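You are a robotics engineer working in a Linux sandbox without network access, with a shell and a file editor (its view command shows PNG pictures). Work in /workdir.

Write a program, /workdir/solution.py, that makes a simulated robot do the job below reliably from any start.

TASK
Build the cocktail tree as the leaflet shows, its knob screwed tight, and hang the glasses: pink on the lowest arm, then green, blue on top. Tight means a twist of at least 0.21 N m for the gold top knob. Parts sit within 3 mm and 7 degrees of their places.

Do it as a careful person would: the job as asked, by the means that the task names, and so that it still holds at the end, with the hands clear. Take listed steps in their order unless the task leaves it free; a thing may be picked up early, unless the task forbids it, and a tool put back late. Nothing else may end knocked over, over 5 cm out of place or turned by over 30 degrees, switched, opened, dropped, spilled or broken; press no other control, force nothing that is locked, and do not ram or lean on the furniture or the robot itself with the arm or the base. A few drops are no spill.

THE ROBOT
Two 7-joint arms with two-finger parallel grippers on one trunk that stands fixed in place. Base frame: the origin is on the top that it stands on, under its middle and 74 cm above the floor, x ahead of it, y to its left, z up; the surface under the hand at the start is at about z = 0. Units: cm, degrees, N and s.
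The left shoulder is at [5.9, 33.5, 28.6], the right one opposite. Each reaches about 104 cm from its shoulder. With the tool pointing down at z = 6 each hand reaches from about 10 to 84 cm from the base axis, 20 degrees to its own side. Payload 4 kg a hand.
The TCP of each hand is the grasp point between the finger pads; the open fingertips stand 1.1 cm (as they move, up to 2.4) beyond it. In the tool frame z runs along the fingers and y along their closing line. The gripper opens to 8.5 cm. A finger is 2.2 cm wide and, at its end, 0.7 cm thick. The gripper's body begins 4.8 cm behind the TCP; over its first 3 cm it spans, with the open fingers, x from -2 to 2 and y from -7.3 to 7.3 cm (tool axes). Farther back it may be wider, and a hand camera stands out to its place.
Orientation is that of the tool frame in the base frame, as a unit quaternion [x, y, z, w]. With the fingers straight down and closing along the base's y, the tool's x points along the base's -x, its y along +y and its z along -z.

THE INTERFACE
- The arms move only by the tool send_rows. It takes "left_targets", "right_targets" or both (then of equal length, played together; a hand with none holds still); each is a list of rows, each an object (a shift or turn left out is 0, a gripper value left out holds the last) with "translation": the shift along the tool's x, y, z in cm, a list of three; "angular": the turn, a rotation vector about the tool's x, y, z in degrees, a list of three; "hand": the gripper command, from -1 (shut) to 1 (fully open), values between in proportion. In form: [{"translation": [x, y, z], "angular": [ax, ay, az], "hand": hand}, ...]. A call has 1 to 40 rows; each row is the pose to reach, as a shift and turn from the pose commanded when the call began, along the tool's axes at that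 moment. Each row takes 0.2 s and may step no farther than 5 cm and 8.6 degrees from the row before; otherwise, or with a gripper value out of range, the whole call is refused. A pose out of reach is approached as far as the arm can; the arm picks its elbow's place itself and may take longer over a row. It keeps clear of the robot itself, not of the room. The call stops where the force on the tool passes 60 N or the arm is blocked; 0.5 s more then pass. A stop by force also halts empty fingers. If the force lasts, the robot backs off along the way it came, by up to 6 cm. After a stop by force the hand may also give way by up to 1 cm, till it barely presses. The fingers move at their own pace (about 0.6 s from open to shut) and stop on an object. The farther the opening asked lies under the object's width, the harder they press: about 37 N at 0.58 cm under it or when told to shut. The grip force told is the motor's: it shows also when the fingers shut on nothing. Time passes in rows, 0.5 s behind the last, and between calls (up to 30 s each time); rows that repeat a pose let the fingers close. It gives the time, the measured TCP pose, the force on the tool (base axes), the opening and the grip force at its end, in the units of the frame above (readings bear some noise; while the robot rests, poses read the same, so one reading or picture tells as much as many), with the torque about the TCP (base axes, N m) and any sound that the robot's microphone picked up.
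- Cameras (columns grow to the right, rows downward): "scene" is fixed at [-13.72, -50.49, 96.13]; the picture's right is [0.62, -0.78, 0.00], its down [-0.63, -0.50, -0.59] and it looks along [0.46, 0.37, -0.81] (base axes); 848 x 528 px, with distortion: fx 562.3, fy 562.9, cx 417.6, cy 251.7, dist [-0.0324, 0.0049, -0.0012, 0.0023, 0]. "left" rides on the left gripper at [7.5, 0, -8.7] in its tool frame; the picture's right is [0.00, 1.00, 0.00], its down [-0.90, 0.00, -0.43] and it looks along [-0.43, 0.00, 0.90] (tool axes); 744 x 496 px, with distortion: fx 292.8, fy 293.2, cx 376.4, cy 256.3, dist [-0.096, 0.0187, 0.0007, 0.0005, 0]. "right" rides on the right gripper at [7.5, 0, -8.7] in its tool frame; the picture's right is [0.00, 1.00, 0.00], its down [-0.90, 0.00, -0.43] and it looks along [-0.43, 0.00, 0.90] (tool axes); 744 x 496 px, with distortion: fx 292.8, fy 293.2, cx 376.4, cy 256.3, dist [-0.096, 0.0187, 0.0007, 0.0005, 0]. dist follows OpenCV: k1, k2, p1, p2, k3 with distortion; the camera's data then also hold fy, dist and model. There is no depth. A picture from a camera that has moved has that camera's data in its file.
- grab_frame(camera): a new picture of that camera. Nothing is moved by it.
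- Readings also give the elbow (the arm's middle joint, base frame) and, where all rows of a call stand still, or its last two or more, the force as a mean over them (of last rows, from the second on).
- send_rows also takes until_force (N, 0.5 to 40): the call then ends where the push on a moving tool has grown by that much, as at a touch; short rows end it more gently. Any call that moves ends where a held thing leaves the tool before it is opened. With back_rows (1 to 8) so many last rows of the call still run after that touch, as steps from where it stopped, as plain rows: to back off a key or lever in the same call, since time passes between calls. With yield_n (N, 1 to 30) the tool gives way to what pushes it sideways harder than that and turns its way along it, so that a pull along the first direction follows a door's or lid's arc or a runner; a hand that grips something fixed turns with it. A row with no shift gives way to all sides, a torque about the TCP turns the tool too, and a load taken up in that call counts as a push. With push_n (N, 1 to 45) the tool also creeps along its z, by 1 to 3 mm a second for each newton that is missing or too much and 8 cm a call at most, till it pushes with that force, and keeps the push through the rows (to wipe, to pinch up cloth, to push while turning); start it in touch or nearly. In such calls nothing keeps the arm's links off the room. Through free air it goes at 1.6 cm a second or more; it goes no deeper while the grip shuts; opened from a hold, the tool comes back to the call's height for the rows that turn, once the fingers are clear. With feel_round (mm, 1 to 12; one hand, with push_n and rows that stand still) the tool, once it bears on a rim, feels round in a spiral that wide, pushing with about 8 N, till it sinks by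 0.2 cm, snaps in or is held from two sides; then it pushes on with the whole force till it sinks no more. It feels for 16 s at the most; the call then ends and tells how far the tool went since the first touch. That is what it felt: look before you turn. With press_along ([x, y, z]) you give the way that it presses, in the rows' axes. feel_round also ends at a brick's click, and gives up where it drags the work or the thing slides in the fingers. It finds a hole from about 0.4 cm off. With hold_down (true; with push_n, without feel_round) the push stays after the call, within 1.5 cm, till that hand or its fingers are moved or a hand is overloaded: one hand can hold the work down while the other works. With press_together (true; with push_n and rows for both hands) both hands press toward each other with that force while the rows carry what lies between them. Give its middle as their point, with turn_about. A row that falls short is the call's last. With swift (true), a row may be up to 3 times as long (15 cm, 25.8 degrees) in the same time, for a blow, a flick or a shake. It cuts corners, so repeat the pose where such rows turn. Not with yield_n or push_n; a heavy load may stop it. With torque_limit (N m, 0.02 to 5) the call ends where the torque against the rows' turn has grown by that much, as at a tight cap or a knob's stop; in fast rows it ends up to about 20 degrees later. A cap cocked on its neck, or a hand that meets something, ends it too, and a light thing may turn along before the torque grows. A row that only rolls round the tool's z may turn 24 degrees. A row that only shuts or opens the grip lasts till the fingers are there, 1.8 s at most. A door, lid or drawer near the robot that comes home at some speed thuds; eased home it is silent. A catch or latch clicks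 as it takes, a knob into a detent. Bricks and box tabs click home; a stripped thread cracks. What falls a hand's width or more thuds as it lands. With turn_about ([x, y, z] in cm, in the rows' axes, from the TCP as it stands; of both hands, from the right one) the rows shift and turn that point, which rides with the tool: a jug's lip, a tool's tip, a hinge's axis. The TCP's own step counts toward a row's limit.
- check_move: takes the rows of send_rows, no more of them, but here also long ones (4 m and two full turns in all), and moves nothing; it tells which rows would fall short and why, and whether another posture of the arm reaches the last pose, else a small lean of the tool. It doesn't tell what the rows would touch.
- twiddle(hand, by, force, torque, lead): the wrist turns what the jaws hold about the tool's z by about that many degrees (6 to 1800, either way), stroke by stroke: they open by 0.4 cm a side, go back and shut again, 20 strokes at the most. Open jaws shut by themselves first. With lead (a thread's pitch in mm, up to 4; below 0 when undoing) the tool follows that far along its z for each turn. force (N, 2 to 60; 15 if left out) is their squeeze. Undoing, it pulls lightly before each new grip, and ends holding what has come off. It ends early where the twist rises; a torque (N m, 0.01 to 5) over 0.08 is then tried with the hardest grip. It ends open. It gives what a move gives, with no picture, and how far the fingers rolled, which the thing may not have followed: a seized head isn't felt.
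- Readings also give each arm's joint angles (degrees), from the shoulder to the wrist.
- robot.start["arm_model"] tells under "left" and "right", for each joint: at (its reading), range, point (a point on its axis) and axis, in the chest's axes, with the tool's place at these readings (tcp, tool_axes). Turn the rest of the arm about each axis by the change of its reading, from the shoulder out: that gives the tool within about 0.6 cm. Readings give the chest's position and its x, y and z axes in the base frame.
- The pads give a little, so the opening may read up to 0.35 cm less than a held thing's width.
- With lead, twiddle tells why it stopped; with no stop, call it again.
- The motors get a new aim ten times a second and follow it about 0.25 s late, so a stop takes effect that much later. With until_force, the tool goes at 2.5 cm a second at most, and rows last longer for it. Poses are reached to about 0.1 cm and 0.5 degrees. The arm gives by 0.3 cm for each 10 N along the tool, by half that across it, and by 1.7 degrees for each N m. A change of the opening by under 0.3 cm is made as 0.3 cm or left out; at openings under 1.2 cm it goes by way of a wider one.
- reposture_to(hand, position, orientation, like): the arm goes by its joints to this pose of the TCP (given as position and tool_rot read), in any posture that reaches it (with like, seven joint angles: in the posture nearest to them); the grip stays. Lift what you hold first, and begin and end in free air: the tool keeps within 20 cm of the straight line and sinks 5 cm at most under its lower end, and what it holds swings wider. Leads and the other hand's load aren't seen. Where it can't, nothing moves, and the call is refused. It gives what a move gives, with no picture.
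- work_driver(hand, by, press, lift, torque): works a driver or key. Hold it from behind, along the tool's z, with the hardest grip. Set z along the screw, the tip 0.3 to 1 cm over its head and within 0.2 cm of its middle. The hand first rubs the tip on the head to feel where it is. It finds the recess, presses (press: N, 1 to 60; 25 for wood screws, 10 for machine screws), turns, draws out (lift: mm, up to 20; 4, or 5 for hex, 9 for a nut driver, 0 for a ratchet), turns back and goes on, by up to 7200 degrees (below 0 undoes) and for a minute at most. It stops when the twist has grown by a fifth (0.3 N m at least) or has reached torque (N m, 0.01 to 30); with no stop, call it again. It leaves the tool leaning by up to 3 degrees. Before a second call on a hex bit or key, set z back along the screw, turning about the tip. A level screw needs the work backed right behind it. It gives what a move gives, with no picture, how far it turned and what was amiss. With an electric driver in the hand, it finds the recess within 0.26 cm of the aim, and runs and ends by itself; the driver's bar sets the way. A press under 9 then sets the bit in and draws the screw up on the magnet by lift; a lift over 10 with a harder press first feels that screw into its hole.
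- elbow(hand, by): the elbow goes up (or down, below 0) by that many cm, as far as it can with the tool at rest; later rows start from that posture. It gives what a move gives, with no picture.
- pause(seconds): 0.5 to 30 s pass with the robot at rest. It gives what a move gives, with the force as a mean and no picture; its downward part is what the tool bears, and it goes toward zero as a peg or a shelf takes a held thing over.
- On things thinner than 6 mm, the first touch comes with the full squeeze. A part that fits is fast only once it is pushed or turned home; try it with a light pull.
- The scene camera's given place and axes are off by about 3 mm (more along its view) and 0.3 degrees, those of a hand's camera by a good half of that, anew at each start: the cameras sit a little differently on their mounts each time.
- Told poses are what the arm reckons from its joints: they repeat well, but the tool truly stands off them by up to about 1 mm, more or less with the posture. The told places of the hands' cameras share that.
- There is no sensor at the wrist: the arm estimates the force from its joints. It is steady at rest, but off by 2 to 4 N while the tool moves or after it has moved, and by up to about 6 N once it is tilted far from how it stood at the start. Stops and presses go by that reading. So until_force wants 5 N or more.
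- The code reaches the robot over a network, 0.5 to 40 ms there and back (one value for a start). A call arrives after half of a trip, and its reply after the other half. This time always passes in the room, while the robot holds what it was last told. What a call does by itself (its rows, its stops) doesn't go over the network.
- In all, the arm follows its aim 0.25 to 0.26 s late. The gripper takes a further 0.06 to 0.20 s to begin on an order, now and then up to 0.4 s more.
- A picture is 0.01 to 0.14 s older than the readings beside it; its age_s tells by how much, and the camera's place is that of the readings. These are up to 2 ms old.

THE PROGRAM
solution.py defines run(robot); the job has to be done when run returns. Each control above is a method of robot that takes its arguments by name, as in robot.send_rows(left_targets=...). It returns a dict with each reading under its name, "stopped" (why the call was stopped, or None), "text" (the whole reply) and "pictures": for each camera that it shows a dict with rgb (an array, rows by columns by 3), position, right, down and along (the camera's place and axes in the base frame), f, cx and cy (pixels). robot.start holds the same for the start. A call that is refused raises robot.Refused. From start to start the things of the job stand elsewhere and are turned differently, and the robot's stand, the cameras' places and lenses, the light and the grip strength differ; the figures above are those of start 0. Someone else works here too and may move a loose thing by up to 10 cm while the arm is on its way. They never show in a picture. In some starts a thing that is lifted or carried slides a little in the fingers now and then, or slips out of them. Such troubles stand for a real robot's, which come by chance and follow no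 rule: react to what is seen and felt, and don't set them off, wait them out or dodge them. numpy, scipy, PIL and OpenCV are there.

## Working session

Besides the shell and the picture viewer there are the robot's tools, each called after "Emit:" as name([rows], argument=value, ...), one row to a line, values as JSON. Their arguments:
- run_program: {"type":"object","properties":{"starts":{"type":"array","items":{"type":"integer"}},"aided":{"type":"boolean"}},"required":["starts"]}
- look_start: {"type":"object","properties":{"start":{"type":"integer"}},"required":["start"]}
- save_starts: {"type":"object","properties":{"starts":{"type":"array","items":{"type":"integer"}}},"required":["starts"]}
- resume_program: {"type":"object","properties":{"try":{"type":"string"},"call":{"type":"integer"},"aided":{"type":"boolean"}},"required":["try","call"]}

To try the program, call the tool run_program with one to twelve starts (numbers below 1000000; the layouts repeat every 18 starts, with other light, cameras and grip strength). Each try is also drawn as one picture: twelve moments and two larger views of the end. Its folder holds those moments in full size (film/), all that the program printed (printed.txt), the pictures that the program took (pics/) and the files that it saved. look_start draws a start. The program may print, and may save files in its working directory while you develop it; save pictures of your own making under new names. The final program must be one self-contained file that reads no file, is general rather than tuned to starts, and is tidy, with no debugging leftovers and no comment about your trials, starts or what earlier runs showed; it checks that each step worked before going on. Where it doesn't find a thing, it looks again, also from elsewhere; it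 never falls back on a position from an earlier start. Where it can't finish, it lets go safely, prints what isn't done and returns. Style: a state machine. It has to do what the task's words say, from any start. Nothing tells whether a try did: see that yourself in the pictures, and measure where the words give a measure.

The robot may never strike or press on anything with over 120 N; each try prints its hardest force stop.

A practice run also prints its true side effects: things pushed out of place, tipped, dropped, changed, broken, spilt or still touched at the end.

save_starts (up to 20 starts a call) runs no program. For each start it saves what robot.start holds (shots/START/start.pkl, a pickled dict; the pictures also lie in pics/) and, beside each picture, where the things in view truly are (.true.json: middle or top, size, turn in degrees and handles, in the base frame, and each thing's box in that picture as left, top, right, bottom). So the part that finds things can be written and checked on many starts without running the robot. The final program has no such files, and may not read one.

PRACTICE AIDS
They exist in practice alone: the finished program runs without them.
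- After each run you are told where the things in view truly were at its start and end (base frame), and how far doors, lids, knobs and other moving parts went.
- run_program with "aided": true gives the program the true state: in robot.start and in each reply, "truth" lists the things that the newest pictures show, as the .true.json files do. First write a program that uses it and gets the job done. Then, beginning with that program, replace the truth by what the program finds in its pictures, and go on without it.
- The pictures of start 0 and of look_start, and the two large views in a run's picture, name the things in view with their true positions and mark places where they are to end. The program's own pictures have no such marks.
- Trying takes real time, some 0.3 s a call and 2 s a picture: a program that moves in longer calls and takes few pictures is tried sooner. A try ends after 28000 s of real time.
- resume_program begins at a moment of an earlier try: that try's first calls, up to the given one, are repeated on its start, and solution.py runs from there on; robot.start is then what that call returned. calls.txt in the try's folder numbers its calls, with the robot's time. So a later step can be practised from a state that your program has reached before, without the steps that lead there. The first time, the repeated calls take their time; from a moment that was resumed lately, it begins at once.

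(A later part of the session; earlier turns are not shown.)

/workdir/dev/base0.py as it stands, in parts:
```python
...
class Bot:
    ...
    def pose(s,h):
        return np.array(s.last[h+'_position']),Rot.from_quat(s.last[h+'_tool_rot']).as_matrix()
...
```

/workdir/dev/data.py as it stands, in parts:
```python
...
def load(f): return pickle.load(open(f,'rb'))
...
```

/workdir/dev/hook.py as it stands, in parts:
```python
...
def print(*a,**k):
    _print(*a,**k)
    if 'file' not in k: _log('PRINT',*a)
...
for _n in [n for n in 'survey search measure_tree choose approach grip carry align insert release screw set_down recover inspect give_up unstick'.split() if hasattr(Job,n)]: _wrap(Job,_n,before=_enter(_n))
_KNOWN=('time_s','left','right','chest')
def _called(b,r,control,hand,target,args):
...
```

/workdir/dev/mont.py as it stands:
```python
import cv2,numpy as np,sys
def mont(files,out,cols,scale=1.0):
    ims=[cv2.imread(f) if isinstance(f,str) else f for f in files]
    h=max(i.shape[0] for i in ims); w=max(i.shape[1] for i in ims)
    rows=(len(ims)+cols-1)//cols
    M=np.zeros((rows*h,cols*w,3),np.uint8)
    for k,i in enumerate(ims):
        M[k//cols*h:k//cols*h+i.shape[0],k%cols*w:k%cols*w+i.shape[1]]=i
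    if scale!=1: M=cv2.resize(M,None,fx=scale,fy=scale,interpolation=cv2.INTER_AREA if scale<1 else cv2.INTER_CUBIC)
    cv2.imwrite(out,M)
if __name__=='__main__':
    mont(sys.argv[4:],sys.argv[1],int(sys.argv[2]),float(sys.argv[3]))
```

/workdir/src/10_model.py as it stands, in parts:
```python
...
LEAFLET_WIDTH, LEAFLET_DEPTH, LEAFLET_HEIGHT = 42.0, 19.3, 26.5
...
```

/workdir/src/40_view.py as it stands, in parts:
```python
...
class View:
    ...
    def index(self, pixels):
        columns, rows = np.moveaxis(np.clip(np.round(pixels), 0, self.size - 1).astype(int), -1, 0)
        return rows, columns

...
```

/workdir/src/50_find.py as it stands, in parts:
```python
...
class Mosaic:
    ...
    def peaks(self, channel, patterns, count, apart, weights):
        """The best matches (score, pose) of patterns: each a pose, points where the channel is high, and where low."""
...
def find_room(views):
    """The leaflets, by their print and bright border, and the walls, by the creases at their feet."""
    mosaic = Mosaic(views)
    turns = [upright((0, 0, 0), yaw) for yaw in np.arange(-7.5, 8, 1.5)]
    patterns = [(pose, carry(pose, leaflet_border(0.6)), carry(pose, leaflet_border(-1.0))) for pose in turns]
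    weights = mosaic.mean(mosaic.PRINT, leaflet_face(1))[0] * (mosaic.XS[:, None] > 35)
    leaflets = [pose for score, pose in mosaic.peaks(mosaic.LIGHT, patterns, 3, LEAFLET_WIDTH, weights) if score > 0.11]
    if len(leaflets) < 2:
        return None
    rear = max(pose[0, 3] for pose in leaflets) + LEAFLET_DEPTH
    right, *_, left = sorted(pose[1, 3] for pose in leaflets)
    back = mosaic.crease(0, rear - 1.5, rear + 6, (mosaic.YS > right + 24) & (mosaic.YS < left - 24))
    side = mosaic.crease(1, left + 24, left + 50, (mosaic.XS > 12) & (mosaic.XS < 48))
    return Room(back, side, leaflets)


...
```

View /workdir/runs/013_start0/film.png

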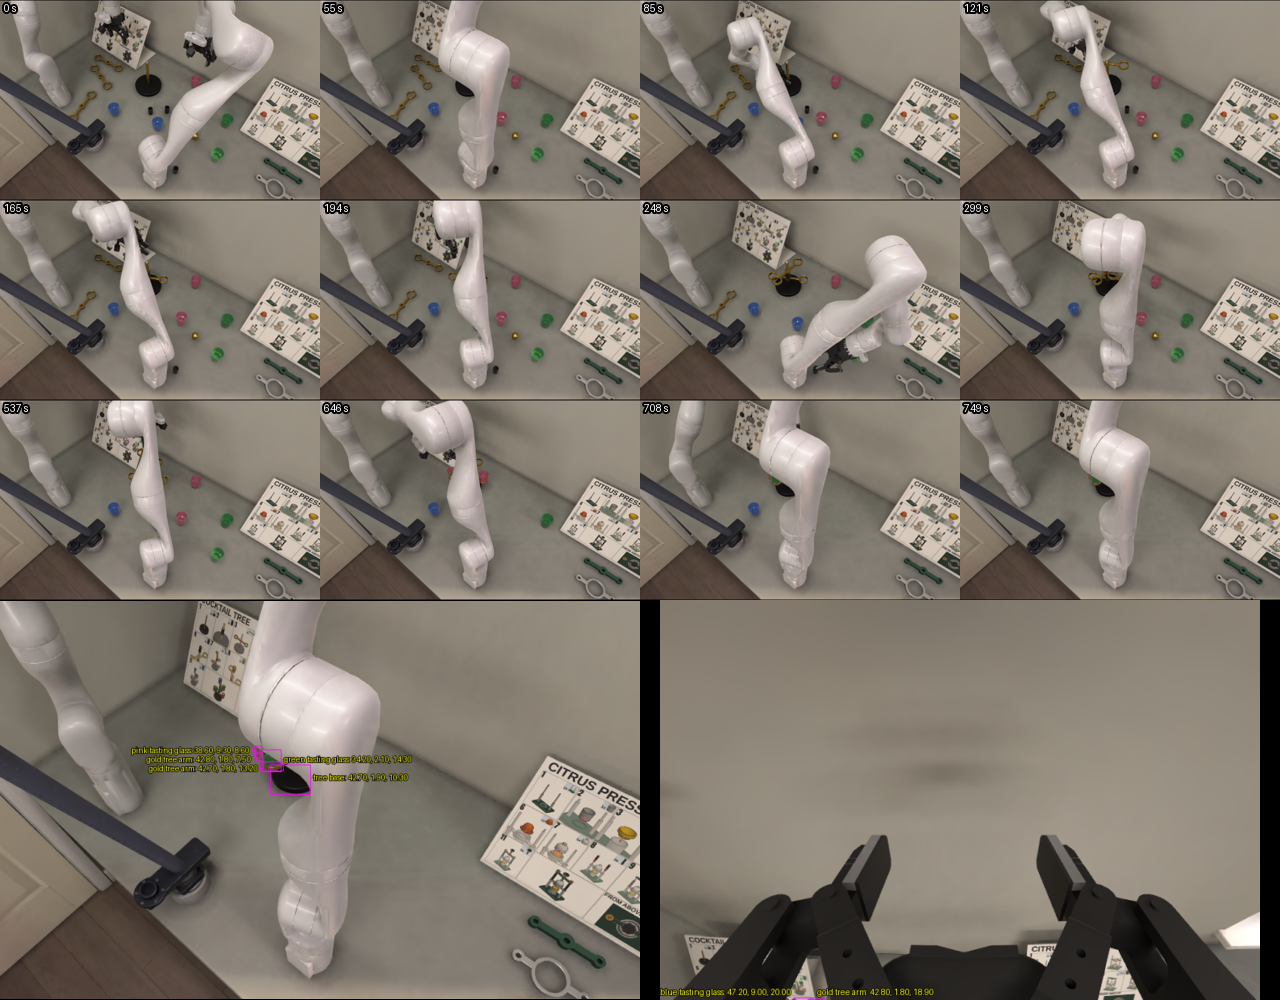

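```bash
cd /workdir && cut -c1-200 runs/013_start0/log.txt | sed -n 191,235p; echo; grep -E "in_place|PRINT" runs/013_start0/log.txt | tail -14 | cut -c1-200
```

```text
 323.2  #230 send_rows right [43.19  1.36 24.17] left [0.07 0.01 0.2 ] F [2.4, 2.0, 4.7] gap 3.12 
 323.2 == release knob right cpu 36
 324.8  #231 send_rows right [43.16  1.36 23.97] left [0.04 0.01 0.  ] F [0.3, 2.3, 1.4] gap 5.4 
 327.1 == choose knob right cpu 36
 327.1 == screw knob right cpu 36
 328.9   #235 at right [42.83  1.65 29.1 ] tilt 0 cost 2.1
 331.4  #236 send_rows right [42.79  1.69 24.14] left [-0.04  0.04  0.  ] F [2.4, 0.7, 3.4] gap 5.4 
 394.6  #239 twiddle right [42.71  1.81 23.94] left  F [2.4, 1.1, 1.4] gap 4.72 ['fingers rolled: 720.0', 'strokes: 6']
 395.3  #240 send_rows right [42.84  1.71 23.94] left [0.01 0.06 0.05] F [1.4, 0.3, 0.2] gap 4.72 
 458.9  #243 twiddle right [42.69  1.79 23.76] left  F [1.5, -0.1, 1.5] gap 4.76 ['fingers rolled: 720.0', 'strokes: 6']
 459.6  #244 send_rows right [42.84  1.61 23.65] left [ 0.01 -0.04  0.01] F [0.3, 2.4, 2.0] gap 4.72 
 521.1  #245 twiddle right [42.76  1.77 23.45] left  F [0.4, 1.3, 0.9] gap 4.72 ['fingers rolled: 720.0', 'strokes: 6']
 521.8  #246 send_rows right [42.79  1.67 23.38] left [-0.04  0.02 -0.02] F [0.4, 2.1, -0.7] gap 4.72 
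 534.1  #247 twiddle right [42.83  1.68 23.43] left  F [0.2, -0.2, 0.4] gap 4.68 ['fingers rolled: 11.0', 'strokes: 2', 'stopped: the twist at the wrist rose to the torque asked for']
 534.1 == choose knob right cpu 36
 536.8 == approach pink right cpu 36
 540.8  #252 send_rows right [42.78  1.65 29.11] left [-0.05  0.    0.01] F [-0.3, 0.3, 0.7] gap 8.0 
 545.9   #254 at right [ 58.89 -19.34  17.63] tilt -30 cost 0.9
 545.9   #255 locate pink [ 59.19 -19.13  -0.  ] yaw 0.0 moved 0.08 [1.] [1.] err [-0.11 -0.13 -0.  ] yaw -126.0 tilt 0
 547.9   #258 locate pink [ 59.19 -19.12   0.  ] yaw 0.0 moved 0.01 [1.   0.92] [1. 1.] err [-0.11 -0.12  0.  ] yaw -126.0 tilt 0
 547.9 == grip pink right cpu 39
 549.9  #259 send_rows right [ 58.94 -19.35   6.59] left [-0.03 -0.02 -0.04] F [-0.8, 3.2, 2.9] gap 8.0 
 551.4  #260 send_rows right [ 58.96 -19.36   6.64] left [-0.01 -0.03  0.01] F [-1.2, 3.5, 3.0] gap 5.68 
 551.4   #261 in_hand [-0.18 -0.09  0.27] [ 0.65 -1.19 -0.19] share 0.97 len 20.8 err [-0.12 -0.14  0.01] yaw -126.0 tilt 0
 551.4 == carry pink right cpu 39
 554.3   #265 in_hand [0.41 0.2  0.31] [-1.5   3.67  0.69] share 1.00 len 21.0 err [-0.14 -0.19  0.62] yaw -125.0 tilt 1
 566.9   #269 at right [38.27  9.45 27.38] tilt -34 cost 3.2
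 566.9 == align pink right cpu 39
 566.9   #270 in_hand [-0.18  0.22  0.  ] [-1.57 -0.7   0.75] share 0.99 len 20.3 err [-0.11 -0.03  0.02] yaw 149.0 tilt 5
 566.9   follow True arm [-0.09  0.15  0.  ] -0.2 yaw 119.2 err [-0.06 -0.    0.  ] yaw 119.0 tilt 0
 568.7   #272 in_hand [ 0.02 -0.03  0.02] [-0.27 -2.24 -0.92] share 0.96 len 15.3 err [0.07 0.07 0.13] yaw 148.0 tilt 4
 568.7   follow True arm [-0.04  0.05  0.  ] -0.4 yaw 118.8 err [-0.1   0.04  0.  ] yaw 119.0 tilt 0
 569.5 == insert pink right cpu 39
 572.5  #274 send_rows right [38.21  9.73 12.61] left [ 0.04 -0.01  0.31] F [0.1, -1.1, -0.3] gap 5.6 ["stopped in row 11 (right hand): the force on the tool changed by as much as was asked; the comma
 572.5 == release pink right cpu 39
 574.0  #275 send_rows right [38.21  9.73 12.61] left [0. 0. 0.] F [0.2, -0.8, -1.1] gap 7.96 
 577.0   #279 in_place pink True err [ 0.   -0.01  0.  ] yaw 148.0 tilt 0
 577.0 == choose pink right cpu 39
 577.0 == approach pink right cpu 39
 584.6   #282 at right [ 34.67 -26.26  17.63] tilt -30 cost 1.0
 584.6   #283 locate pink [ 34.65 -26.37  -0.02] yaw 0.0 moved 0.22 [0.99] [1.] err [ 0.05 -0.07 -0.02] yaw 53.0 tilt 0
 586.6   #286 locate pink [ 34.66 -26.37  -0.01] yaw 0.0 moved 0.01 [0.99 0.91] [1. 1.] err [ 0.06 -0.07 -0.01] yaw 53.0 tilt 0
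 586.6 == grip pink right cpu 41
 588.6  #287 send_rows right [ 34.86 -26.12   6.6 ] left [-0.02  0.04 -0.02] F [2.1, -0.1, 0.7] gap 7.96 
 590.1  #288 send_rows right [ 34.86 -26.13   6.63] left [-0.02  0.03  0.01] F [1.6, -0.1, 1.1] gap 5.68 

 299.0   #209 in_place arm True err [-0.1 -0.1  0. ] yaw -121.0 tilt 0
 577.0   #279 in_place pink True err [ 0.   -0.01  0.  ] yaw 148.0 tilt 0
 609.3   #306 in_place pink True err [ 0.1 -0.2  0. ] yaw -52.0 tilt 0
 645.7   #334 in_place green True err [ 0.01 -0.12  0.  ] yaw 108.0 tilt 0
 672.5   #358 in_place green True err [ 0.04 -0.03 -0.  ] yaw -100.0 tilt 0
 709.3   #387 in_place blue True err [-0.07 -0.14  0.  ] yaw -116.0 tilt 0
 740.4   #414 in_place blue True err [0.06 0.06 0.  ] yaw -1.0 tilt 0
 744.6   #417 in_place pink True err [ 0.06 -0.29  0.  ] yaw 148.0 tilt 0
 744.6   #417 in_place pink True err [ 0.1 -0.2  0. ] yaw -52.0 tilt 0
 744.6   #417 in_place green True err [ 0.14 -0.22 -0.  ] yaw 108.0 tilt 0
 744.6   #417 in_place green True err [ 0.04 -0.03 -0.  ] yaw -100.0 tilt 0
 744.6   #417 in_place blue True err [-0.12 -0.04  0.  ] yaw -116.0 tilt 0
 744.6   #417 in_place blue True err [0.06 0.06 0.  ] yaw -1.0 tilt 0
 749.4 PRINT The tree is built, its knob is tight and the glasses hang.
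```

```bash
cd /workdir && cut -c1-260 runs/013_start1/log.txt | head -90
```

```text
   0.0 == survey  left cpu 0
   3.2  #1 send_rows left [46.05 66.16 45.96] left [ 0.05 -0.01 -0.04] F [-1.2, 1.6, -0.2] gap 8.52 ['head pan, tilt: [36.2, 61.0]']
   5.2  #2 send_rows right [45.32  4.69 44.93] left [-0.68 -0.08 -1.07] F [-0.2, -0.2, -1.6] gap 8.52 ['head pan, tilt: [36.2, 61.0]']
   7.9  #6 send_rows left [24.96 66.13 46.06] left [-0.04 -0.04  0.06] F [0.3, -0.2, 0.6] gap 8.52 ['head pan, tilt: [36.2, 61.0]']
  10.2  #7 send_rows right [24.92  4.73 46.06] left [-0.08 -0.04  0.06] F [1.5, 1.3, -1.2] gap 8.52 ['head pan, tilt: [36.2, 61.0]']
  10.2   missing ['spacer'] hunches [('spacer', array([ 5.81, 45.78,  2.25]))] | seen 
  10.2 == search  left cpu 7
  10.2   missing ['spacer'] hunches [('spacer', array([ 5.81, 45.78,  2.25]))] | seen ['spacer[ 5.81 45.78  2.25] s0.62 e0.50 n1.0']
  10.2   lookout [ 5.81 45.78  2.25]
  23.8  #10 reposture_to right [ 46.64 -32.9   92.23] left [-0.02 -0.04  0.01] F [-0.3, 0.7, -2.9] gap 8.52 ['head pan, tilt: [36.2, 61.0]']
  26.9  #11 reposture_to left [12.27 49.55 30.5 ] left [-0.04  0.02 -0.05] F [1.4, 1.1, 1.0] gap 8.52 ['head pan, tilt: [36.2, 61.0]']
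  26.9   #11 at left [12.31 49.53 30.55] tilt 0 cost 0.9
  26.9 == search  left cpu 8
  26.9   missing ['spacer'] hunches [('spacer', array([ 5.73, 45.65,  2.25]))] | seen ['spacer[ 5.73 45.65  2.25] s0.50 e0.33 n1.0']
  26.9   lookout [ 70. 114.   2.]
  26.9 == search  left cpu 8
  26.9   missing ['spacer'] hunches [('spacer', array([ 5.73, 45.65,  2.25]))] | seen ['spacer[ 5.73 45.65  2.25] s0.50 e0.33 n1.0']
  26.9   lookout [ 62. 106.   2.]
  26.9 == search  left cpu 9
  26.9   missing ['spacer'] hunches [('spacer', array([ 5.73, 45.65,  2.25]))] | seen ['spacer[ 5.73 45.65  2.25] s0.50 e0.33 n1.0']
  26.9   lookout [ 74. 126.   2.]
  26.9 == search  left cpu 10
  26.9   missing ['spacer'] hunches [('spacer', array([ 5.73, 45.65,  2.25]))] | seen ['spacer[ 5.73 45.65  2.25] s0.50 e0.33 n1.0']
  26.9   lookout [ 54. 114.   2.]
  37.6  #13 reposture_to left [45.85 99.78 26.11] left [ 0.04 -0.03  0.02] F [-1.3, 1.8, -0.2] gap 8.52 ['head pan, tilt: [36.2, 61.0]']
  37.6   #13 at left [45.81 99.81 26.09] tilt 20 cost 7.9
  37.6 == search  left cpu 11
  37.6   missing ['spacer'] hunches [('spacer', array([ 5.73, 45.65,  2.25]))] | seen ['spacer[ 5.73 45.65  2.25] s0.50 e0.33 n1.0']
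  37.6   lookout [ 62. 122.   2.]
  37.6 == search  left cpu 11
  37.6   missing ['spacer'] hunches [('spacer', array([ 5.73, 45.65,  2.25]))] | seen ['spacer[ 5.73 45.65  2.25] s0.50 e0.33 n1.0']
  37.6   lookout [ 74. 102.   2.]
  37.6 == search  left cpu 12
  37.6   missing ['spacer'] hunches [('spacer', array([ 5.73, 45.65,  2.25]))] | seen ['spacer[ 5.73 45.65  2.25] s0.50 e0.33 n1.0']
  37.6   lookout [18. 98.  2.]
  41.9  #15 reposture_to left [18.01 90.41 30.3 ] left [ 0.01 -0.09  0.  ] F [0.0, 1.8, 1.6] gap 8.52 ['head pan, tilt: [36.2, 61.0]']
  41.9   #15 at left [18.  90.5 30.3] tilt 0 cost 0.7
  41.9 == search  left cpu 13
  41.9   missing [] hunches [] | seen ['spacer[ 5.67 45.72  2.25] s0.53 e0.83 n2.0']
  41.9 == measure_tree  left cpu 14
  49.6  #17 reposture_to left [32.88 41.58 30.21] left [-0.   -0.02  0.01] F [0.4, 1.2, -0.2] gap 8.52 ['head pan, tilt: [36.2, 61.0]']
  49.6   #17 at left [32.88 41.6  30.2 ] tilt 0 cost 1.4
  51.1  #19 send_rows left [32.79 41.57 18.22] left [-0.09 -0.03  0.02] F [-0.1, 2.4, 0.7] gap 8.52 ['head pan, tilt: [36.2, 61.0]']
  51.1   tree True [26.3  45.41  0.  ] -24.9 err [-0.2  -0.09  0.05] yaw -85.0 tilt 0
  51.1 == choose  left cpu 23
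  61.4  #21 send_rows left [32.86 41.56 21.24] left [-0.02 -0.04  0.04] F [-0.9, 0.1, -1.3] gap 8.52 ['head pan, tilt: [36.2, 61.0]']
  62.3  #22 send_rows left [32.85 41.61 24.18] left [-0.03  0.01 -0.02] F [3.4, 1.3, -1.7] gap 8.52 ['head pan, tilt: [36.2, 61.0]']
  63.4  #23 send_rows left [32.82 41.61 30.26] left [-0.06  0.01  0.06] F [0.7, 0.9, -0.5] gap 8.52 ['head pan, tilt: [36.2, 61.0]']
  63.4 == approach spacer left cpu 23
  65.8  #25 send_rows left [32.81 41.62 30.2 ] left [-0.07  0.02  0.  ] F [0.7, 0.6, 0.0] gap 4.65 ['head pan, tilt: [36.2, 61.0]']
  69.7  #26 reposture_to left [45.58 54.21 39.54] left [-0.    0.01 -0.02] F [-1.3, 2.3, 0.9] gap 4.65 ['head pan, tilt: [36.2, 61.0]']
  69.7   posture off [22.01  0.57 21.9   0.58  0.23  0.04  0.15]
  72.7  #27 reposture_to left [26.66 58.05 14.68] left [-0.01 -0.01  0.03] F [-0.9, -0.9, 2.5] gap 4.65 ['head pan, tilt: [36.2, 61.0]']
  72.7   #27 at left [26.67 58.06 14.65] tilt -45 cost 2.1
  72.7   #28 locate spacer [26.94 57.08 -0.06] yaw 0.0 moved 0.30 [0.9] [1.] err [-0.16 -0.22 -0.11] yaw 172.0 tilt 0
  73.7  #29 send_rows left [26.52 57.82 10.52] left [ 0.01  0.   -0.07] F [-2.5, 1.3, 1.0] gap 4.65 ['head pan, tilt: [36.2, 61.0]']
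  74.5  #30 send_rows left [26.56 57.82  7.06] left [ 0.05  0.   -0.03] F [-2.2, 0.8, 1.1] gap 4.65 ['head pan, tilt: [36.2, 61.0]']
  74.5   #31 locate spacer [26.91 57.24  0.15] yaw 0.0 moved 0.26 [0.91 0.89] [1.   0.82] err [-0.19 -0.06  0.1 ] yaw 172.0 tilt 0
  74.5 == grip spacer left cpu 24
  76.5  #32 send_rows left [26.5  57.96  3.8 ] left [ 0.02 -0.01  0.  ] F [-1.7, 1.7, 2.4] gap 4.65 ['head pan, tilt: [36.2, 61.0]']
  78.0  #33 send_rows left [26.48 57.97  3.8 ] left [-0. -0.  0.] F [-1.9, 1.6, 2.7] gap 2.49 ['head pan, tilt: [36.2, 61.0]']
  78.0   #34 in_hand [-0.05 -0.1   0.33] [0.23 1.57 1.  ] share 1.00 len 8.8 err [-0.1  -0.06  0.1 ] yaw 172.0 tilt 0
  78.0 == carry spacer left cpu 24
  78.9  #35 send_rows left [26.48 57.95  7.32] left [-0.   -0.02  0.02] F [-2.0, 0.1, 0.4] gap 2.49 ['head pan, tilt: [36.2, 61.0]']
  79.8  #36 send_rows left [26.47 57.9  10.75] left [-0.01 -0.07 -0.05] F [-2.0, -0.3, 0.2] gap 2.49 ['head pan, tilt: [36.2, 61.0]']
  80.8  #37 send_rows left [26.43 57.95 14.79] left [-0.05 -0.02 -0.01] F [-1.6, 1.4, 0.9] gap 2.49 ['head pan, tilt: [36.2, 61.0]']
  80.8   #38 in_hand [ 0.    0.05 -0.03] [-0.21 -0.23  0.19] share 1.00 len 8.5 err [-0.15 -0.08  0.09] yaw 171.0 tilt 0
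  82.5  #39 reposture_to left [26.82 54.49 24.83] left [-0.02 -0.02 -0.  ] F [-1.2, 0.2, -1.2] gap 2.49 ['head pan, tilt: [36.2, 61.0]']
  84.0  #40 reposture_to left [26.25 46.25 28.85] left [ 0.03 -0.01  0.  ] F [-0.7, 0.6, -0.2] gap 2.49 ['head pan, tilt: [36.2, 61.0]']
  84.0   #40 at left [26.22 46.26 28.85] tilt -45 cost 1.9
  84.0 == align spacer left cpu 25
  84.0   #41 in_hand [ 0.02 -0.01 -0.09] [ 0.24 -0.08 -0.22] share 1.00 len 8.7 err [-0.08  0.01  0.05] yaw 146.0 tilt 0
  84.0   follow True base [-0.12  0.01  0.  ] 0.0 yaw -24.9 err [-0.32 -0.08  0.05] yaw -85.0 tilt 0
  85.0  #42 send_rows left [26.09 46.22 24.82] left [-0.02 -0.05 -0.03] F [-1.2, 1.0, -0.2] gap 2.49 ['head pan, tilt: [36.2, 61.0]']
  85.0   #43 in_hand [ 0.03  0.01 -0.1 ] [ 0.46 -0.16 -0.27] share 1.00 len 8.7 err [-0.14 -0.02  0.12] yaw 147.0 tilt 0
  85.0   follow True base [ 0.03 -0.07  0.  ] 0.0 yaw -24.9 err [-0.29 -0.15  0.05] yaw -85.0 tilt 0
  85.8  #44 send_rows left [26.1  46.23 24.85] left [-0.06 -0.02 -0.03] F [-1.3, 1.1, -0.2] gap 2.49 ['head pan, tilt: [36.2, 61.0]']
  85.8 == insert spacer left cpu 25
  88.9  #45 send_rows left [26.22 46.32 21.74] left [0.08 0.12 0.09] F [3.0, 5.4, 1.8] gap 2.49 ['head pan, tilt: [36.2, 61.0]']
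  95.6  #46 send_rows left [26.24 46.31  6.18] left [0.1  0.11 0.13] F [3.4, 4.9, 4.7] gap 2.49 ['head pan, tilt: [36.2, 61.0]']
  95.6 == release spacer left cpu 25
  97.5  #47 send_rows left [26.25 46.31  6.17] left [0.11 0.11 0.12] F [-0.7, 1.8, 2.8] gap 4.65 ['head pan, tilt: [36.2, 61.0]']
  99.8  #48 send_rows left [26.18 46.14 24.9 ] left [ 0.04 -0.06  0.05] F [-0.6, 2.4, 0.1] gap 4.65 ['head pan, tilt: [36.2, 61.0]']
 100.5  #49 send_rows left [26.16 46.17 26.4 ] left [ 0.02 -0.03  0.05] F [-1.0, 0.2, -0.1] gap 4.65 ['head pan, tilt: [36.2, 61.0]']
 101.2  #50 send_rows left [26.16 46.24 28.85] left [0.02 0.04 0.  ] F [-0.7, -0.9, -0.8] gap 4.65 ['head pan, tilt: [36.2, 61.0]']
 101.2   #51 in_place spacer None err [-0.19 -0.15 -0.05] yaw 146.0 tilt 0
 101.2 == choose spacer left cpu 25
 101.2 == approach arm left cpu 25
 103.2  #53 send_rows left [26.15 46.22 28.85] left [0.01 0.02 0.  ] F [-0.3, -0.4, -1.0] gap 3.36 ['head pan, tilt: [36.2, 61.0]']
 106.2  #54 reposture_to left [10.04 62.6  13.83] left [ 0.03 -0.04 -0.05] F [1.2, -0.1, 1.1] gap 3.36 ['head pan, tilt: [36.2, 61.0]']
```

```bash
cd /workdir && grep -n "PRINT" runs/013_start2/log.txt; n=$(grep -n "PRINT" runs/013_start2/log.txt | head -1 | cut -d: -f1); cut -c1-260 runs/013_start2/log.txt | sed -n $((n-22)),$((n+45))p
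```

```text
88: 172.8 PRINT Setback: the spacer does not go down to its seat.
388: 816.7 PRINT The tree is built, its knob is tight and the glasses hang.
 147.4  #85 send_rows left [30.44 21.4   9.8 ] left [-0.09 -0.01  0.02] F [-0.2, -0.7, 2.2] gap 3.39 
 150.6   #89 in_place arm True err [0.04 0.02 0.  ] yaw -174.0 tilt 0
 150.6 == choose arm left cpu 26
 150.6 == approach spacer left cpu 26
 153.4  #91 send_rows left [30.52 21.47 28.04] left [-0.01  0.06 -0.04] F [-1.8, -1.5, 1.0] gap 4.61 
 155.9   #92 at left [ 20.48 -12.69  14.65] tilt -45 cost 1.3
 155.9   #93 locate spacer [ 19.63 -12.67  -0.5 ] yaw 0.0 moved 0.50 [0.95] [1.] err [-0.17  0.03 -0.55] yaw 174.0 tilt 0
 157.9   #96 locate spacer [ 19.76 -12.67  -0.18] yaw 0.0 moved 0.34 [0.92 0.94] [1. 1.] err [-0.04  0.03 -0.23] yaw 174.0 tilt 0
 157.9 == grip spacer left cpu 27
 159.8  #97 send_rows left [ 20.6  -12.68   3.47] left [-0.01 -0.01  0.  ] F [-1.6, -0.5, 2.2] gap 4.61 
 161.3  #98 send_rows left [ 20.59 -12.67   3.44] left [-0.02 -0.   -0.03] F [-1.5, -0.5, 2.2] gap 2.5 
 161.3   #99 in_hand [ 0.04 -0.07 -0.45] [ 0.57 -1.31 -0.56] share 1.00 len 7.8 err [-0.06  0.03 -0.26] yaw 173.0 tilt 0
 161.3 == carry spacer left cpu 27
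 164.2   #103 in_hand [-0.16  0.03  0.4 ] [-0.84  0.73  0.84] share 0.85 len 8.2 err [-0.05 -0.04 -0.22] yaw 173.0 tilt 0
 167.4   #104 at left [26.91 21.64 29.  ] tilt -46 cost 2.5
 167.4 == align spacer left cpu 27
 167.4   #105 in_hand [-0.18 -0.02  0.22] [ 0.38  0.21 -0.42] share 0.74 len 3.4 err [-0.36 -0.25 -0.35] yaw -151.0 tilt 1
 167.4   follow True base [-0.07  0.02  0.  ] 0.0 yaw 5.9 err [-0.03  0.05  0.05] yaw 66.0 tilt 0
 168.4   #107 in_hand [-0.15  0.06  0.17] [-0.55  0.27  0.5 ] share 0.45 len 1.6 err [-0.38 -0.25 -0.35] yaw -151.0 tilt 1
 168.4   follow True base [ 0.12 -0.01  0.  ] 0.0 yaw 5.9 err [0.08 0.03 0.05] yaw 66.0 tilt 0
 170.0 == insert spacer left cpu 27
 172.8  #110 send_rows left [26.87 21.59 22.79] left [-0.09 -0.06  0.99] F [-1.8, -1.0, 3.4] gap 2.5 ["stopped in row 12 (left hand): the force on the tool changed by as much as was asked; the commanded pose now lies on the row's line, as far along as the tool
 172.8 PRINT Setback: the spacer does not go down to its seat.
 172.8 == recover spacer left cpu 27
 175.0 == set_down spacer left cpu 27
 177.8   #114 at left [ 35.15 -16.83  14.8 ] tilt -46 cost 4.9
 181.1  #116 send_rows left [ 35.13 -16.84   3.8 ] left [-0.02 -0.01  0.  ] F [-0.6, -0.4, 3.0] gap 2.5 
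 182.6  #117 send_rows left [ 35.13 -16.84   3.79] left [-0.02 -0.01 -0.01] F [-0.6, -0.4, 3.2] gap 4.64 
 185.2 == search spacer left cpu 28
 185.2   missing [] hunches [] | seen []
 185.2 == measure_tree spacer left cpu 28
 191.3  #125 send_rows right [ 46.67 -32.88  92.14] left [ 0.   -0.02 -0.04] F [2.1, 0.6, -0.9] gap 8.51 
 195.8   #127 at right [29.63 14.44 30.2 ] tilt 0 cost 1.0
 197.4   tree True [25.69 20.95  0.  ] 6.1 err [-0.11  0.05  0.05] yaw 66.0 tilt 0
 197.4 == choose spacer right cpu 28
 200.6 == approach spacer right cpu 28
 203.4  #135 send_rows right [29.63 14.44 30.21] left [-0.    0.    0.01] F [-1.4, -0.8, 0.0] gap 4.64 
 206.9   #136 at right [ 34.72 -17.02  14.65] tilt -45 cost 1.6
 206.9   #137 locate spacer [ 34.15 -17.09  -0.11] yaw 30.1 moved 0.41 [1.] [1.] err [-0.15  0.11 -0.16] yaw -161.0 tilt 0
 208.9   #140 locate spacer [ 34.2  -17.06  -0.03] yaw 30.1 moved 0.10 [1.   0.99] [1. 1.] err [-0.1   0.14 -0.08] yaw -161.0 tilt 0
 208.9 == grip spacer right cpu 29
 210.9  #141 send_rows right [ 34.92 -16.62   3.58] left [-0.02  0.02 -0.04] F [0.0, -1.7, 0.1] gap 4.64 
 212.4  #142 send_rows right [ 34.93 -16.61   3.59] left [-0.01  0.03 -0.03] F [-0.1, -1.7, 0.2] gap 2.43 
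 212.4   #143 in_hand [-0.05 -0.04  0.05] [-1.1   0.46  1.08] share 0.99 len 8.2 err [-0.11  0.07 -0.1 ] yaw -162.0 tilt 0
 212.4 == carry spacer right cpu 29
 215.4   #147 in_hand [-0.   -0.03  0.03] [ 0.35  0.06 -0.35] share 1.00 len 8.3 err [-0.02  0.03 -0.11] yaw -162.0 tilt 0
 219.7   #148 at right [26.46 20.61 28.85] tilt -45 cost 2.7
 219.7 == align spacer right cpu 29
 219.7   #149 in_hand [-0.06 -0.1  -0.03] [ 1.52  0.02 -1.83] share 1.00 len 8.2 err [-0.13 -0.03 -0.1 ] yaw 144.0 tilt 0
 219.7   follow True base [0.09 0.05 0.  ] 0.0 yaw 6.1 err [-0.02  0.1   0.05] yaw 66.0 tilt 0
 220.7   #151 in_hand [-0.05 -0.11  0.07] [ 1.01  0.11 -1.31] share 1.00 len 8.1 err [-0.11 -0.05 -0.02] yaw 144.0 tilt 0
 220.7   follow True base [-0.05  0.01  0.  ] 0.0 yaw 6.1 err [-0.07  0.11  0.05] yaw 66.0 tilt 0
 222.4 == insert spacer right cpu 30
 225.5  #154 send_rows right [26.5  20.63 21.67] left [-0.01 -0.04  0.02] F [-1.0, -1.7, 1.8] gap 2.43 
 230.0  #155 send_rows right [26.5  20.59 11.74] left [-0.01 -0.08 -0.01] F [-1.5, -3.2, 1.4] gap 2.43 
 230.0 == release spacer right cpu 30
 231.9  #156 send_rows right [26.5  20.59 11.74] left [-0.01 -0.08 -0.01] F [0.2, -0.7, 0.3] gap 4.64 
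 235.3   #160 in_place spacer None err [-0.07  0.11 -0.05] yaw 144.0 tilt 0
 235.3 == choose spacer right cpu 30
 235.3 == approach arm right cpu 30
 242.8  #164 send_rows left [47.25 17.86 90.01] left [ 0.02 -0.01  0.02] F [0.8, -0.6, 1.0] gap 3.46 
 248.5   #166 at left [28.56 51.45 13.87] tilt -32 cost 2.0
 248.5   #167 locate arm [29.98 46.64 -0.06] yaw 106.6 moved 0.12 [1.] [0.8] err [-0.02 -0.06 -0.06] yaw -73.0 tilt 0
 250.4   #170 locate arm [29.98 46.65 -0.07] yaw 106.7 moved 0.02 [1.   0.95] [0.81 0.57] err [-0.02 -0.05 -0.07] yaw -73.0 tilt 0
 250.4 == grip arm left cpu 31
 252.5  #171 send_rows left [28.47 51.54  2.8 ] left [-0.04 -0.01  0.  ] F [0.6, 0.1, 2.2] gap 3.46 
 254.0  #172 send_rows left [28.47 51.53  2.81] left [-0.04 -0.02  0.01] F [0.4, 0.6, 2.9] gap 1.22 
 254.0   #173 in_hand [-0.03  0.   -0.03] [ 0.33 -0.26  0.09] share 0.97 len 24.1 err [-0.06 -0.07 -0.05] yaw -73.0 tilt 0
```

```bash
cd /workdir && sed -i "s/_KNOWN=('time_s','left','right','chest')/_KNOWN=('time_s','left','right','chest','head pan')/" dev/hook.py; cat > dev/lg.sh <<'EOF'
#!/bin/bash
# lg.sh run before after [n-th PRINT]
f=$(ls -d /workdir/runs/$1* | tail -1)/log.txt; n=$(grep -n "PRINT" $f | sed -n ${4:-1}p | cut -d: -f1)
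sed -n $((n>$2?n-$2:1)),$((n+$3))p $f | sed "s/; the commanded pose.*//; s/the force on the tool changed by as much as was asked/TOUCH/" | cut -c1-230
EOF
chmod +x dev/lg.sh; grep -v "head pan.*\]'\]$" runs/013_start1/log.txt | sed -n 60,110p | cut -c1-250; grep -n "" runs/013_start1/calls.txt | sed -n 84,104p | cut -c1-300
```

```text
 111.6   #61 in_hand [ 0.04 -0.05 -0.09] [ 0.5   0.45 -0.67] share 1.00 len 27.8 err [-0.16 -0.16 -0.16] yaw -132.0 tilt 0
 111.6 == carry arm left cpu 26
 114.4   #65 in_hand [-0.07  0.   -0.07] [-0.03 -0.92  0.14] share 0.96 len 27.9 err [-0.13 -0.16 -0.16] yaw -132.0 tilt 0
 118.6   #67 at left [25.8  50.05 28.08] tilt -20 cost 1.4
 118.6 == align arm left cpu 26
 118.6   #68 in_hand [ 0.05 -0.01 -0.03] [-0.32 -0.05  0.33] share 0.87 len 25.1 err [-0.05 -0.22 -0.18] yaw -85.0 tilt 0
 118.6   follow True base [-0.08  0.09  0.  ] 0.0 yaw -24.9 err [-0.37 -0.06  0.05] yaw -85.0 tilt 0
 119.6   #70 in_hand [0.06 0.04 0.02] [-0.32  0.33  0.06] share 0.84 len 25.4 err [-0.06 -0.28 -0.21] yaw -85.0 tilt 0
 119.6   follow True base [ 0.04 -0.03  0.  ] 0.0 yaw -24.9 err [-0.33 -0.09  0.05] yaw -85.0 tilt 0
 121.1 == insert arm left cpu 26
 129.2 == release arm left cpu 26
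 134.1   #79 in_place arm True err [-0.23 -0.19  0.  ] yaw -84.0 tilt 0
 134.1 == choose arm left cpu 26
 134.1 == approach spacer left cpu 26
 139.4  #82 reposture_to left [39.75 44.48 15.85] left [-0.87  1.32  1.2 ] F [1.8, 1.6, 0.7] gap 4.65 ['the left wrist leant on something, up to 55 N', 'head pan, tilt: [36.2, 61.0]', 'hardest press of base, trunk or arm so far: 54 N', 'stops so far:
 139.4 PRINT Setback: the left arm was stopped on its way: stopped (left hand): the arm was blocked (hand on something outside); the commanded pose is now the measured one.
 139.4 == recover spacer left cpu 27
 139.4 == search spacer left cpu 27
 139.4   missing [] hunches [] | seen []
 139.4 == measure_tree spacer left cpu 27
 141.0  #85 send_rows left [39.77 44.47 15.83] left [ 0.02 -0.01 -0.02] F [2.0, 2.3, 0.8] gap 8.52 ['the left wrist leant on something, up to 12 N', 'head pan, tilt: [36.2, 61.0]', 'hardest press of base, trunk or arm so far: 54 N', 'stops so far: 1'
 148.2  #86 reposture_to left [26.15 52.88 30.24] left [-0.02 -0.03  0.04] F [-0.2, -0.6, 1.5] gap 8.52 ['the left wrist leant on something, up to 11 N', 'head pan, tilt: [36.2, 61.0]', 'hardest press of base, trunk or arm so far: 54 N', 'stops so fa
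 148.2   #86 at left [26.17 52.91 30.2 ] tilt 0 cost 1.4
 149.7  #88 send_rows left [26.16 52.94 18.18] left [-0.01  0.03 -0.02] F [-0.4, 0.8, 1.3] gap 8.52 ['head pan, tilt: [36.2, 61.0]', 'hardest press of base, trunk or arm so far: 54 N', 'stops so far: 1']
 149.7   tree True [26.39 45.57  0.  ] -25.2 err [-0.11  0.07  0.05] yaw -85.0 tilt 0
 149.7 == choose spacer left cpu 27
 150.9  #90 send_rows left [26.17 52.97 21.27] left [-0.    0.06  0.07] F [-0.2, 0.3, -0.1] gap 8.52 ['head pan, tilt: [36.2, 61.0]', 'hardest press of base, trunk or arm so far: 54 N', 'stops so far: 1']
 151.8  #91 send_rows left [26.19 52.9  24.28] left [ 0.02 -0.01  0.08] F [0.2, 0.3, 0.7] gap 8.52 ['head pan, tilt: [36.2, 61.0]', 'hardest press of base, trunk or arm so far: 54 N', 'stops so far: 1']
 152.9  #92 send_rows left [26.17 52.87 30.27] left [-0.   -0.04  0.07] F [-1.4, 1.8, -0.7] gap 8.52 ['head pan, tilt: [36.2, 61.0]', 'hardest press of base, trunk or arm so far: 54 N', 'stops so far: 1']
 152.9 == approach spacer left cpu 28
 158.2  #94 reposture_to left [52.01 42.9  58.81] left [ 0.08 -0.03 -0.05] F [-1.8, -1.0, 1.8] gap 8.52 ['head pan, tilt: [36.2, 61.0]', 'hardest press of base, trunk or arm so far: 54 N', 'stops so far: 1']
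 162.2  #95 reposture_to left [47.29 17.85 89.96] left [ 0.05 -0.01 -0.04] F [-1.6, -0.3, 1.3] gap 8.52 ['head pan, tilt: [36.2, 61.0]', 'hardest press of base, trunk or arm so far: 54 N', 'stops so far: 1']
 163.8  #96 send_rows right [ 46.65 -32.87  92.21] left [-0.01 -0.01 -0.01] F [-0.9, 0.4, -0.4] gap 4.59 ['head pan, tilt: [36.2, 61.0]', 'hardest press of base, trunk or arm so far: 54 N', 'stops so far: 1']
 166.7  #97 reposture_to right [62.92  6.28 66.06] left [-0.97 -6.13  7.53] F [-4.7, -0.2, -2.1] gap 4.77 ['head pan, tilt: [36.2, 61.0]', 'hardest press of base, trunk or arm so far: 54 N', 'stops so far: 2, the hardest at 60 N', 'stopped (right han
 166.7 PRINT Setback: the right arm was stopped on its way: stopped (right hand): the force on the tool passed its limit at 60 N (the readings are from after the stop); the commanded pose is now the measured one.
 166.7 == recover spacer right cpu 29
 166.7 == search spacer right cpu 29
 166.7   missing [] hunches [] | seen []
 166.7 == measure_tree spacer right cpu 29
 170.0  #100 reposture_to right [ 46.65 -32.86  92.22] left [-0.01  0.    0.  ] F [-0.4, 1.6, -0.9] gap 4.65 ['head pan, tilt: [36.2, 61.0]', 'hardest press of base, trunk or arm so far: 54 N', 'stops so far: 2, the hardest at 60 N']
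 174.1  #101 reposture_to left [52.26 42.62 58.91] left [-0.   -0.01 -0.02] F [-0.6, 0.3, 2.4] gap 8.52 ['head pan, tilt: [36.2, 61.0]', 'hardest press of base, trunk or arm so far: 54 N', 'stops so far: 2, the hardest at 60 N']
 178.3  #102 reposture_to left [26.4  53.08 30.19] left [ 0.01  0.01 -0.01] F [0.4, 2.4, 0.6] gap 8.52 ['head pan, tilt: [36.2, 61.0]', 'hardest press of base, trunk or arm so far: 54 N', 'stops so far: 2, the hardest at 60 N']
 178.3   #102 at left [26.39 53.07 30.2 ] tilt 0 cost 1.4
 179.9  #104 send_rows left [26.35 53.07 18.24] left [-0.04  0.    0.04] F [0.4, 1.0, 1.1] gap 8.52 ['head pan, tilt: [36.2, 61.0]', 'hardest press of base, trunk or arm so far: 54 N', 'stops so far: 2, the hardest at 60 N']
 179.9   tree True [26.41 45.57  0.  ] -24.8 err [-0.09  0.07  0.05] yaw -85.0 tilt 0
 179.9 == choose spacer left cpu 29
 181.1  #106 send_rows left [26.37 53.03 21.21] left [-0.02 -0.04  0.01] F [-1.0, 0.5, -0.3] gap 8.52 ['head pan, tilt: [36.2, 61.0]', 'hardest press of base, trunk or arm so far: 54 N', 'stops so far: 2, the hardest at 60 N']
 182.0  #107 send_rows left [26.4  53.02 24.21] left [ 0.01 -0.05  0.01] F [-0.5, 0.0, -0.3] gap 8.52 ['head pan, tilt: [36.2, 61.0]', 'hardest press of base, trunk or arm so far: 54 N', 'stops so far: 2, the hardest at 60 N']
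 183.1  #108 send_rows left [26.34 53.01 30.28] left [-0.05 -0.06  0.08] F [0.2, 2.2, -1.6] gap 8.52 ['head pan, tilt: [36.2, 61.0]', 'hardest press of base, trunk or arm so far: 54 N', 'stops so far: 2, the hardest at 60 N']
 183.1 == approach spacer left cpu 29
 188.4  #110 reposture_to left [52.06 42.91 58.84] left [ 0.   -0.02 -0.04] F [0.6, 0.7, -0.2] gap 8.52 ['head pan, tilt: [36.2, 61.0]', 'hardest press of base, trunk or arm so far: 54 N', 'stops so far: 2, the hardest at 60 N']
84:84 139.4 s grab_frame
85:85 141.0 s send_rows
86:86 148.2 s reposture_to
87:87 148.2 s grab_frame
88:88 149.7 s send_rows
89:89 149.7 s grab_frame
90:90 150.9 s send_rows
91:91 151.8 s send_rows
92:92 152.9 s send_rows
93:93 152.9 s grab_frame
94:94 158.2 s reposture_to
95:95 162.2 s reposture_to
96:96 163.8 s send_rows
97:97 166.7 s reposture_to
98:98 166.7 s grab_frame
99:99 166.7 s grab_frame
100:100 170.0 s reposture_to
101:101 174.1 s reposture_to
102:102 178.3 s reposture_to
103:103 178.3 s grab_frame
104:104 179.9 s send_rows
```

View /workdir/runs/013_start1/film.png

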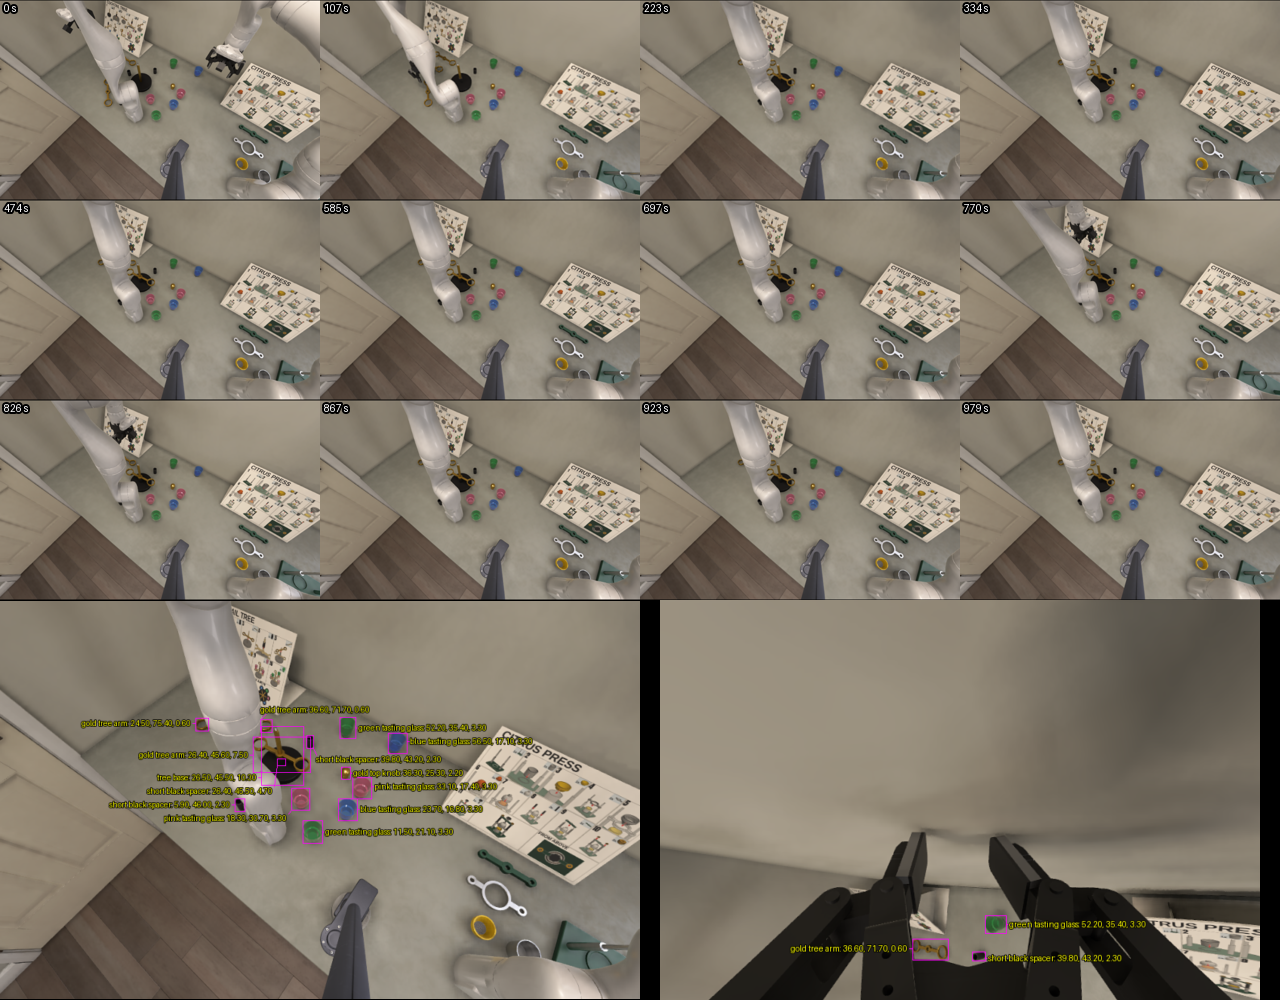

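```bash
cd /workdir && cat dev/data.py | head -40; cat dev/lib.py; python3 - <<'EOF'
import pickle,glob,numpy as np
np.set_printoptions(precision=2,suppress=True)
for r in ('013_start0','013_start1','013_start2'):
    f=sorted(glob.glob(f'runs/{r}/w*.pkl'))
    d=pickle.load(open(f[8],'rb'))
    print(f[8],d['room'][:2],[ (p[:3,3],np.degrees(np.arctan2(p[1,0],p[0,0]))) for p in d['room'][2]],len(d['room'][3]))
    print([t for t in pickle.load(open(f[0],'rb'))['truth'] if 'leaf' in t['name']])
EOF
grep -n "#82" runs/013_start1/log.txt
```

```text
import glob,pickle,json,sys,os,time
import numpy as np,cv2
sys.path.insert(0,'/workdir/dev')
from mont import mont
KIND={'tree base':'base','short black spacer':'spacer','gold tree arm':'arm','gold top knob':'knob','pink tasting glass':'pink','green tasting glass':'green','blue tasting glass':'blue','leaflet':'leaflet'}
np.set_printoptions(precision=2,suppress=True,linewidth=180)
def rundir(s): return glob.glob(f'/workdir/runs/01[12]_start{s}')[0]
def load(f): return pickle.load(open(f,'rb'))
def files(s,pat='*'): return sorted(glob.glob(f'{rundir(s)}/v*_{pat}.pkl'))
def truth(s):
    T=json.load(open(rundir(s)+'/truth.json'))
    for f in files(s): T+=load(f)['truth'] or []
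    out=[]
    for t in T:
        if t['name'] in KIND and not any(o['name']==t['name'] and np.linalg.norm(np.subtract(o['centre'],t['centre']))<0.5 for o in out): out.append(t)
    return out
from data import *
exec(''.join(open(f).read() for f in sorted(glob.glob('/workdir/src/[1-6]*.py'))))
def tpose(t):
    k=KIND[t['name']]; return k,upright((*t['centre'][:2],t['foot_top_z'][0]),t['yaw'])
def toolof(d,h=None):
    h=h or d['cam']; r=d['reading']; return make_pose(r[h+'_position'],Rotation.from_quat(r[h+'_tool_rot']).as_matrix())
def overlay(view,items,box=None,scale=3,gamma=0.7,pad=14):
    P=[]
    for mesh,pose in items:
        p,n,t=mesh.outline(view,pose); P.append((view.project(carry(pose,p)),n))
    if box is None:
        A=np.vstack([p for p,_ in P]); lo=np.maximum(A.min(0)-pad,0).astype(int); hi=np.minimum(A.max(0)+pad,view.size).astype(int)
    else: lo,hi=np.array(box[:2]),np.array(box[2:])
    if scale>20: scale=scale/max(hi-lo)
    im=cv2.resize((255*(view.rgb[lo[1]:hi[1],lo[0]:hi[0],::-1]/255.)**gamma).astype(np.uint8),None,fx=scale,fy=scale,interpolation=cv2.INTER_CUBIC)
    for p,n in P:
        for q in (p-lo+0.5)*scale-0.5: cv2.circle(im,tuple(np.round(q*8).astype(int).tolist()),6,(255,255,0),-1,cv2.LINE_AA,3)
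    return im
class Fake: pass
class Rig:
    def __init__(s,st):
        r=Fake(); r.start=st; s.body=Body(r); s.eyes=Eyes(s.body); s.st=st
        for h in HANDS: s.eyes.calibrate(h,st['pictures'][h])
    def view(s,d):
        s.body.reading=d['reading']; return s.eyes.view(d['cam'],d['pic'])
    def start_views(s):
        s.body.reading=s.st; return [s.eyes.view(c,s.st['pictures'][c]) for c in ('left','right','scene')]
runs/013_start0/w023_approach_right.pkl (np.float64(68.5), np.float64(65.5)) [(array([ 49. , -73.5,   0. ]), np.float64(0.0)), (array([48., 37.,  0.]), np.float64(-1.5000000000000002))] 19
[{'name': 'leaflet', 'centre': [57.8, 36.9, 13.3], 'size': [42.0, 19.3, 26.5], 'yaw': -91.0, 'tilt': 0, 'foot_top_z': [0.0, 26.5]}]
runs/013_start1/w018_measure_tree_left.pkl (np.float64(93.8), np.float64(142.0)) [(array([ 44.5, -28.5,   0. ]), np.float64(0.0)), (array([43.5, 83.5,  0. ]), np.float64(0.0)), (array([ 76., 118.,   0.]), np.float64(1.5000000000000002))] 10
[{'name': 'leaflet', 'centre': [53.5, 83.8, 13.3], 'size': [42.0, 19.3, 26.5], 'yaw': -90.0, 'tilt': 0, 'foot_top_z': [0.0, 26.5]}]
runs/013_start2/w026_measure_tree_right.pkl (np.float64(68.5), np.float64(86.0)) [(array([49. , 54.5,  0. ]), np.float64(-1.5000000000000002)), (array([ 49. , -53.5,   0. ]), np.float64(0.0))] 19
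[{'name': 'leaflet', 'centre': [58.4, 54.2, 13.3], 'size': [42.0, 19.3, 26.5], 'yaw': -91.0, 'tilt': 0, 'foot_top_z': [0.0, 26.5]}]
128: 139.4  #82 reposture_to left [39.75 44.48 15.85] left [-0.87  1.32  1.2 ] F [1.8, 1.6, 0.7] gap 4.65 ['the left wrist leant on something, up to 55 N', 'head pan, tilt: [36.2, 61.0]', 'hardest press of base, trunk or arm so far: 54 N', 'stops so far: 1', 'stopped (left hand): the arm was blocked (hand on something outside); the commanded pose is now the measured one']
```

```bash
cd /workdir && python3 - <<'EOF'
import re
p='src/50_find.py'; s=open(p).read()
old=s[s.index("    leaflets = [pose for score, pose in mosaic.peaks(mosaic.LIGHT"):s.index("    rear = max(")]
new='''    sightings = [entry for entry in mosaic.peaks(mosaic.LIGHT, patterns, 3, LEAFLET_WIDTH, weights) if entry[0] > 0.11]
    # The leaflets stand in a row along the back wall.
    leaflets = [pose for _, pose in sightings if abs(pose[0, 3] - sightings[0][1][0, 3]) < 5]
    if len(leaflets) < 2:
        return None
'''
s=s.replace(old,new); open(p,'w').write(s)
EOF
cat dev/t7.py
```

```text
from lib import *
for s in range(18,36):
    rig=Rig(load(rundir(s)+'/start.pkl')); t=time.time()
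    V=[rig.view(load(f)) for f in files(s,'[AB]_*')]; t1=time.time()
    room=find_room(V)
    print(s,room.back,room.side,[(round(p[0,3]+9.65,1),p[1,3],round(yaw_of(p)-90)) for p in room.leaflets],'|',[(*t['centre'][:2],t['yaw']) for t in truth(s) if t['name']=='leaflet'],f'{t1-t:.1f} {time.time()-t1:.1f}'.replace('np.float64',''))
```

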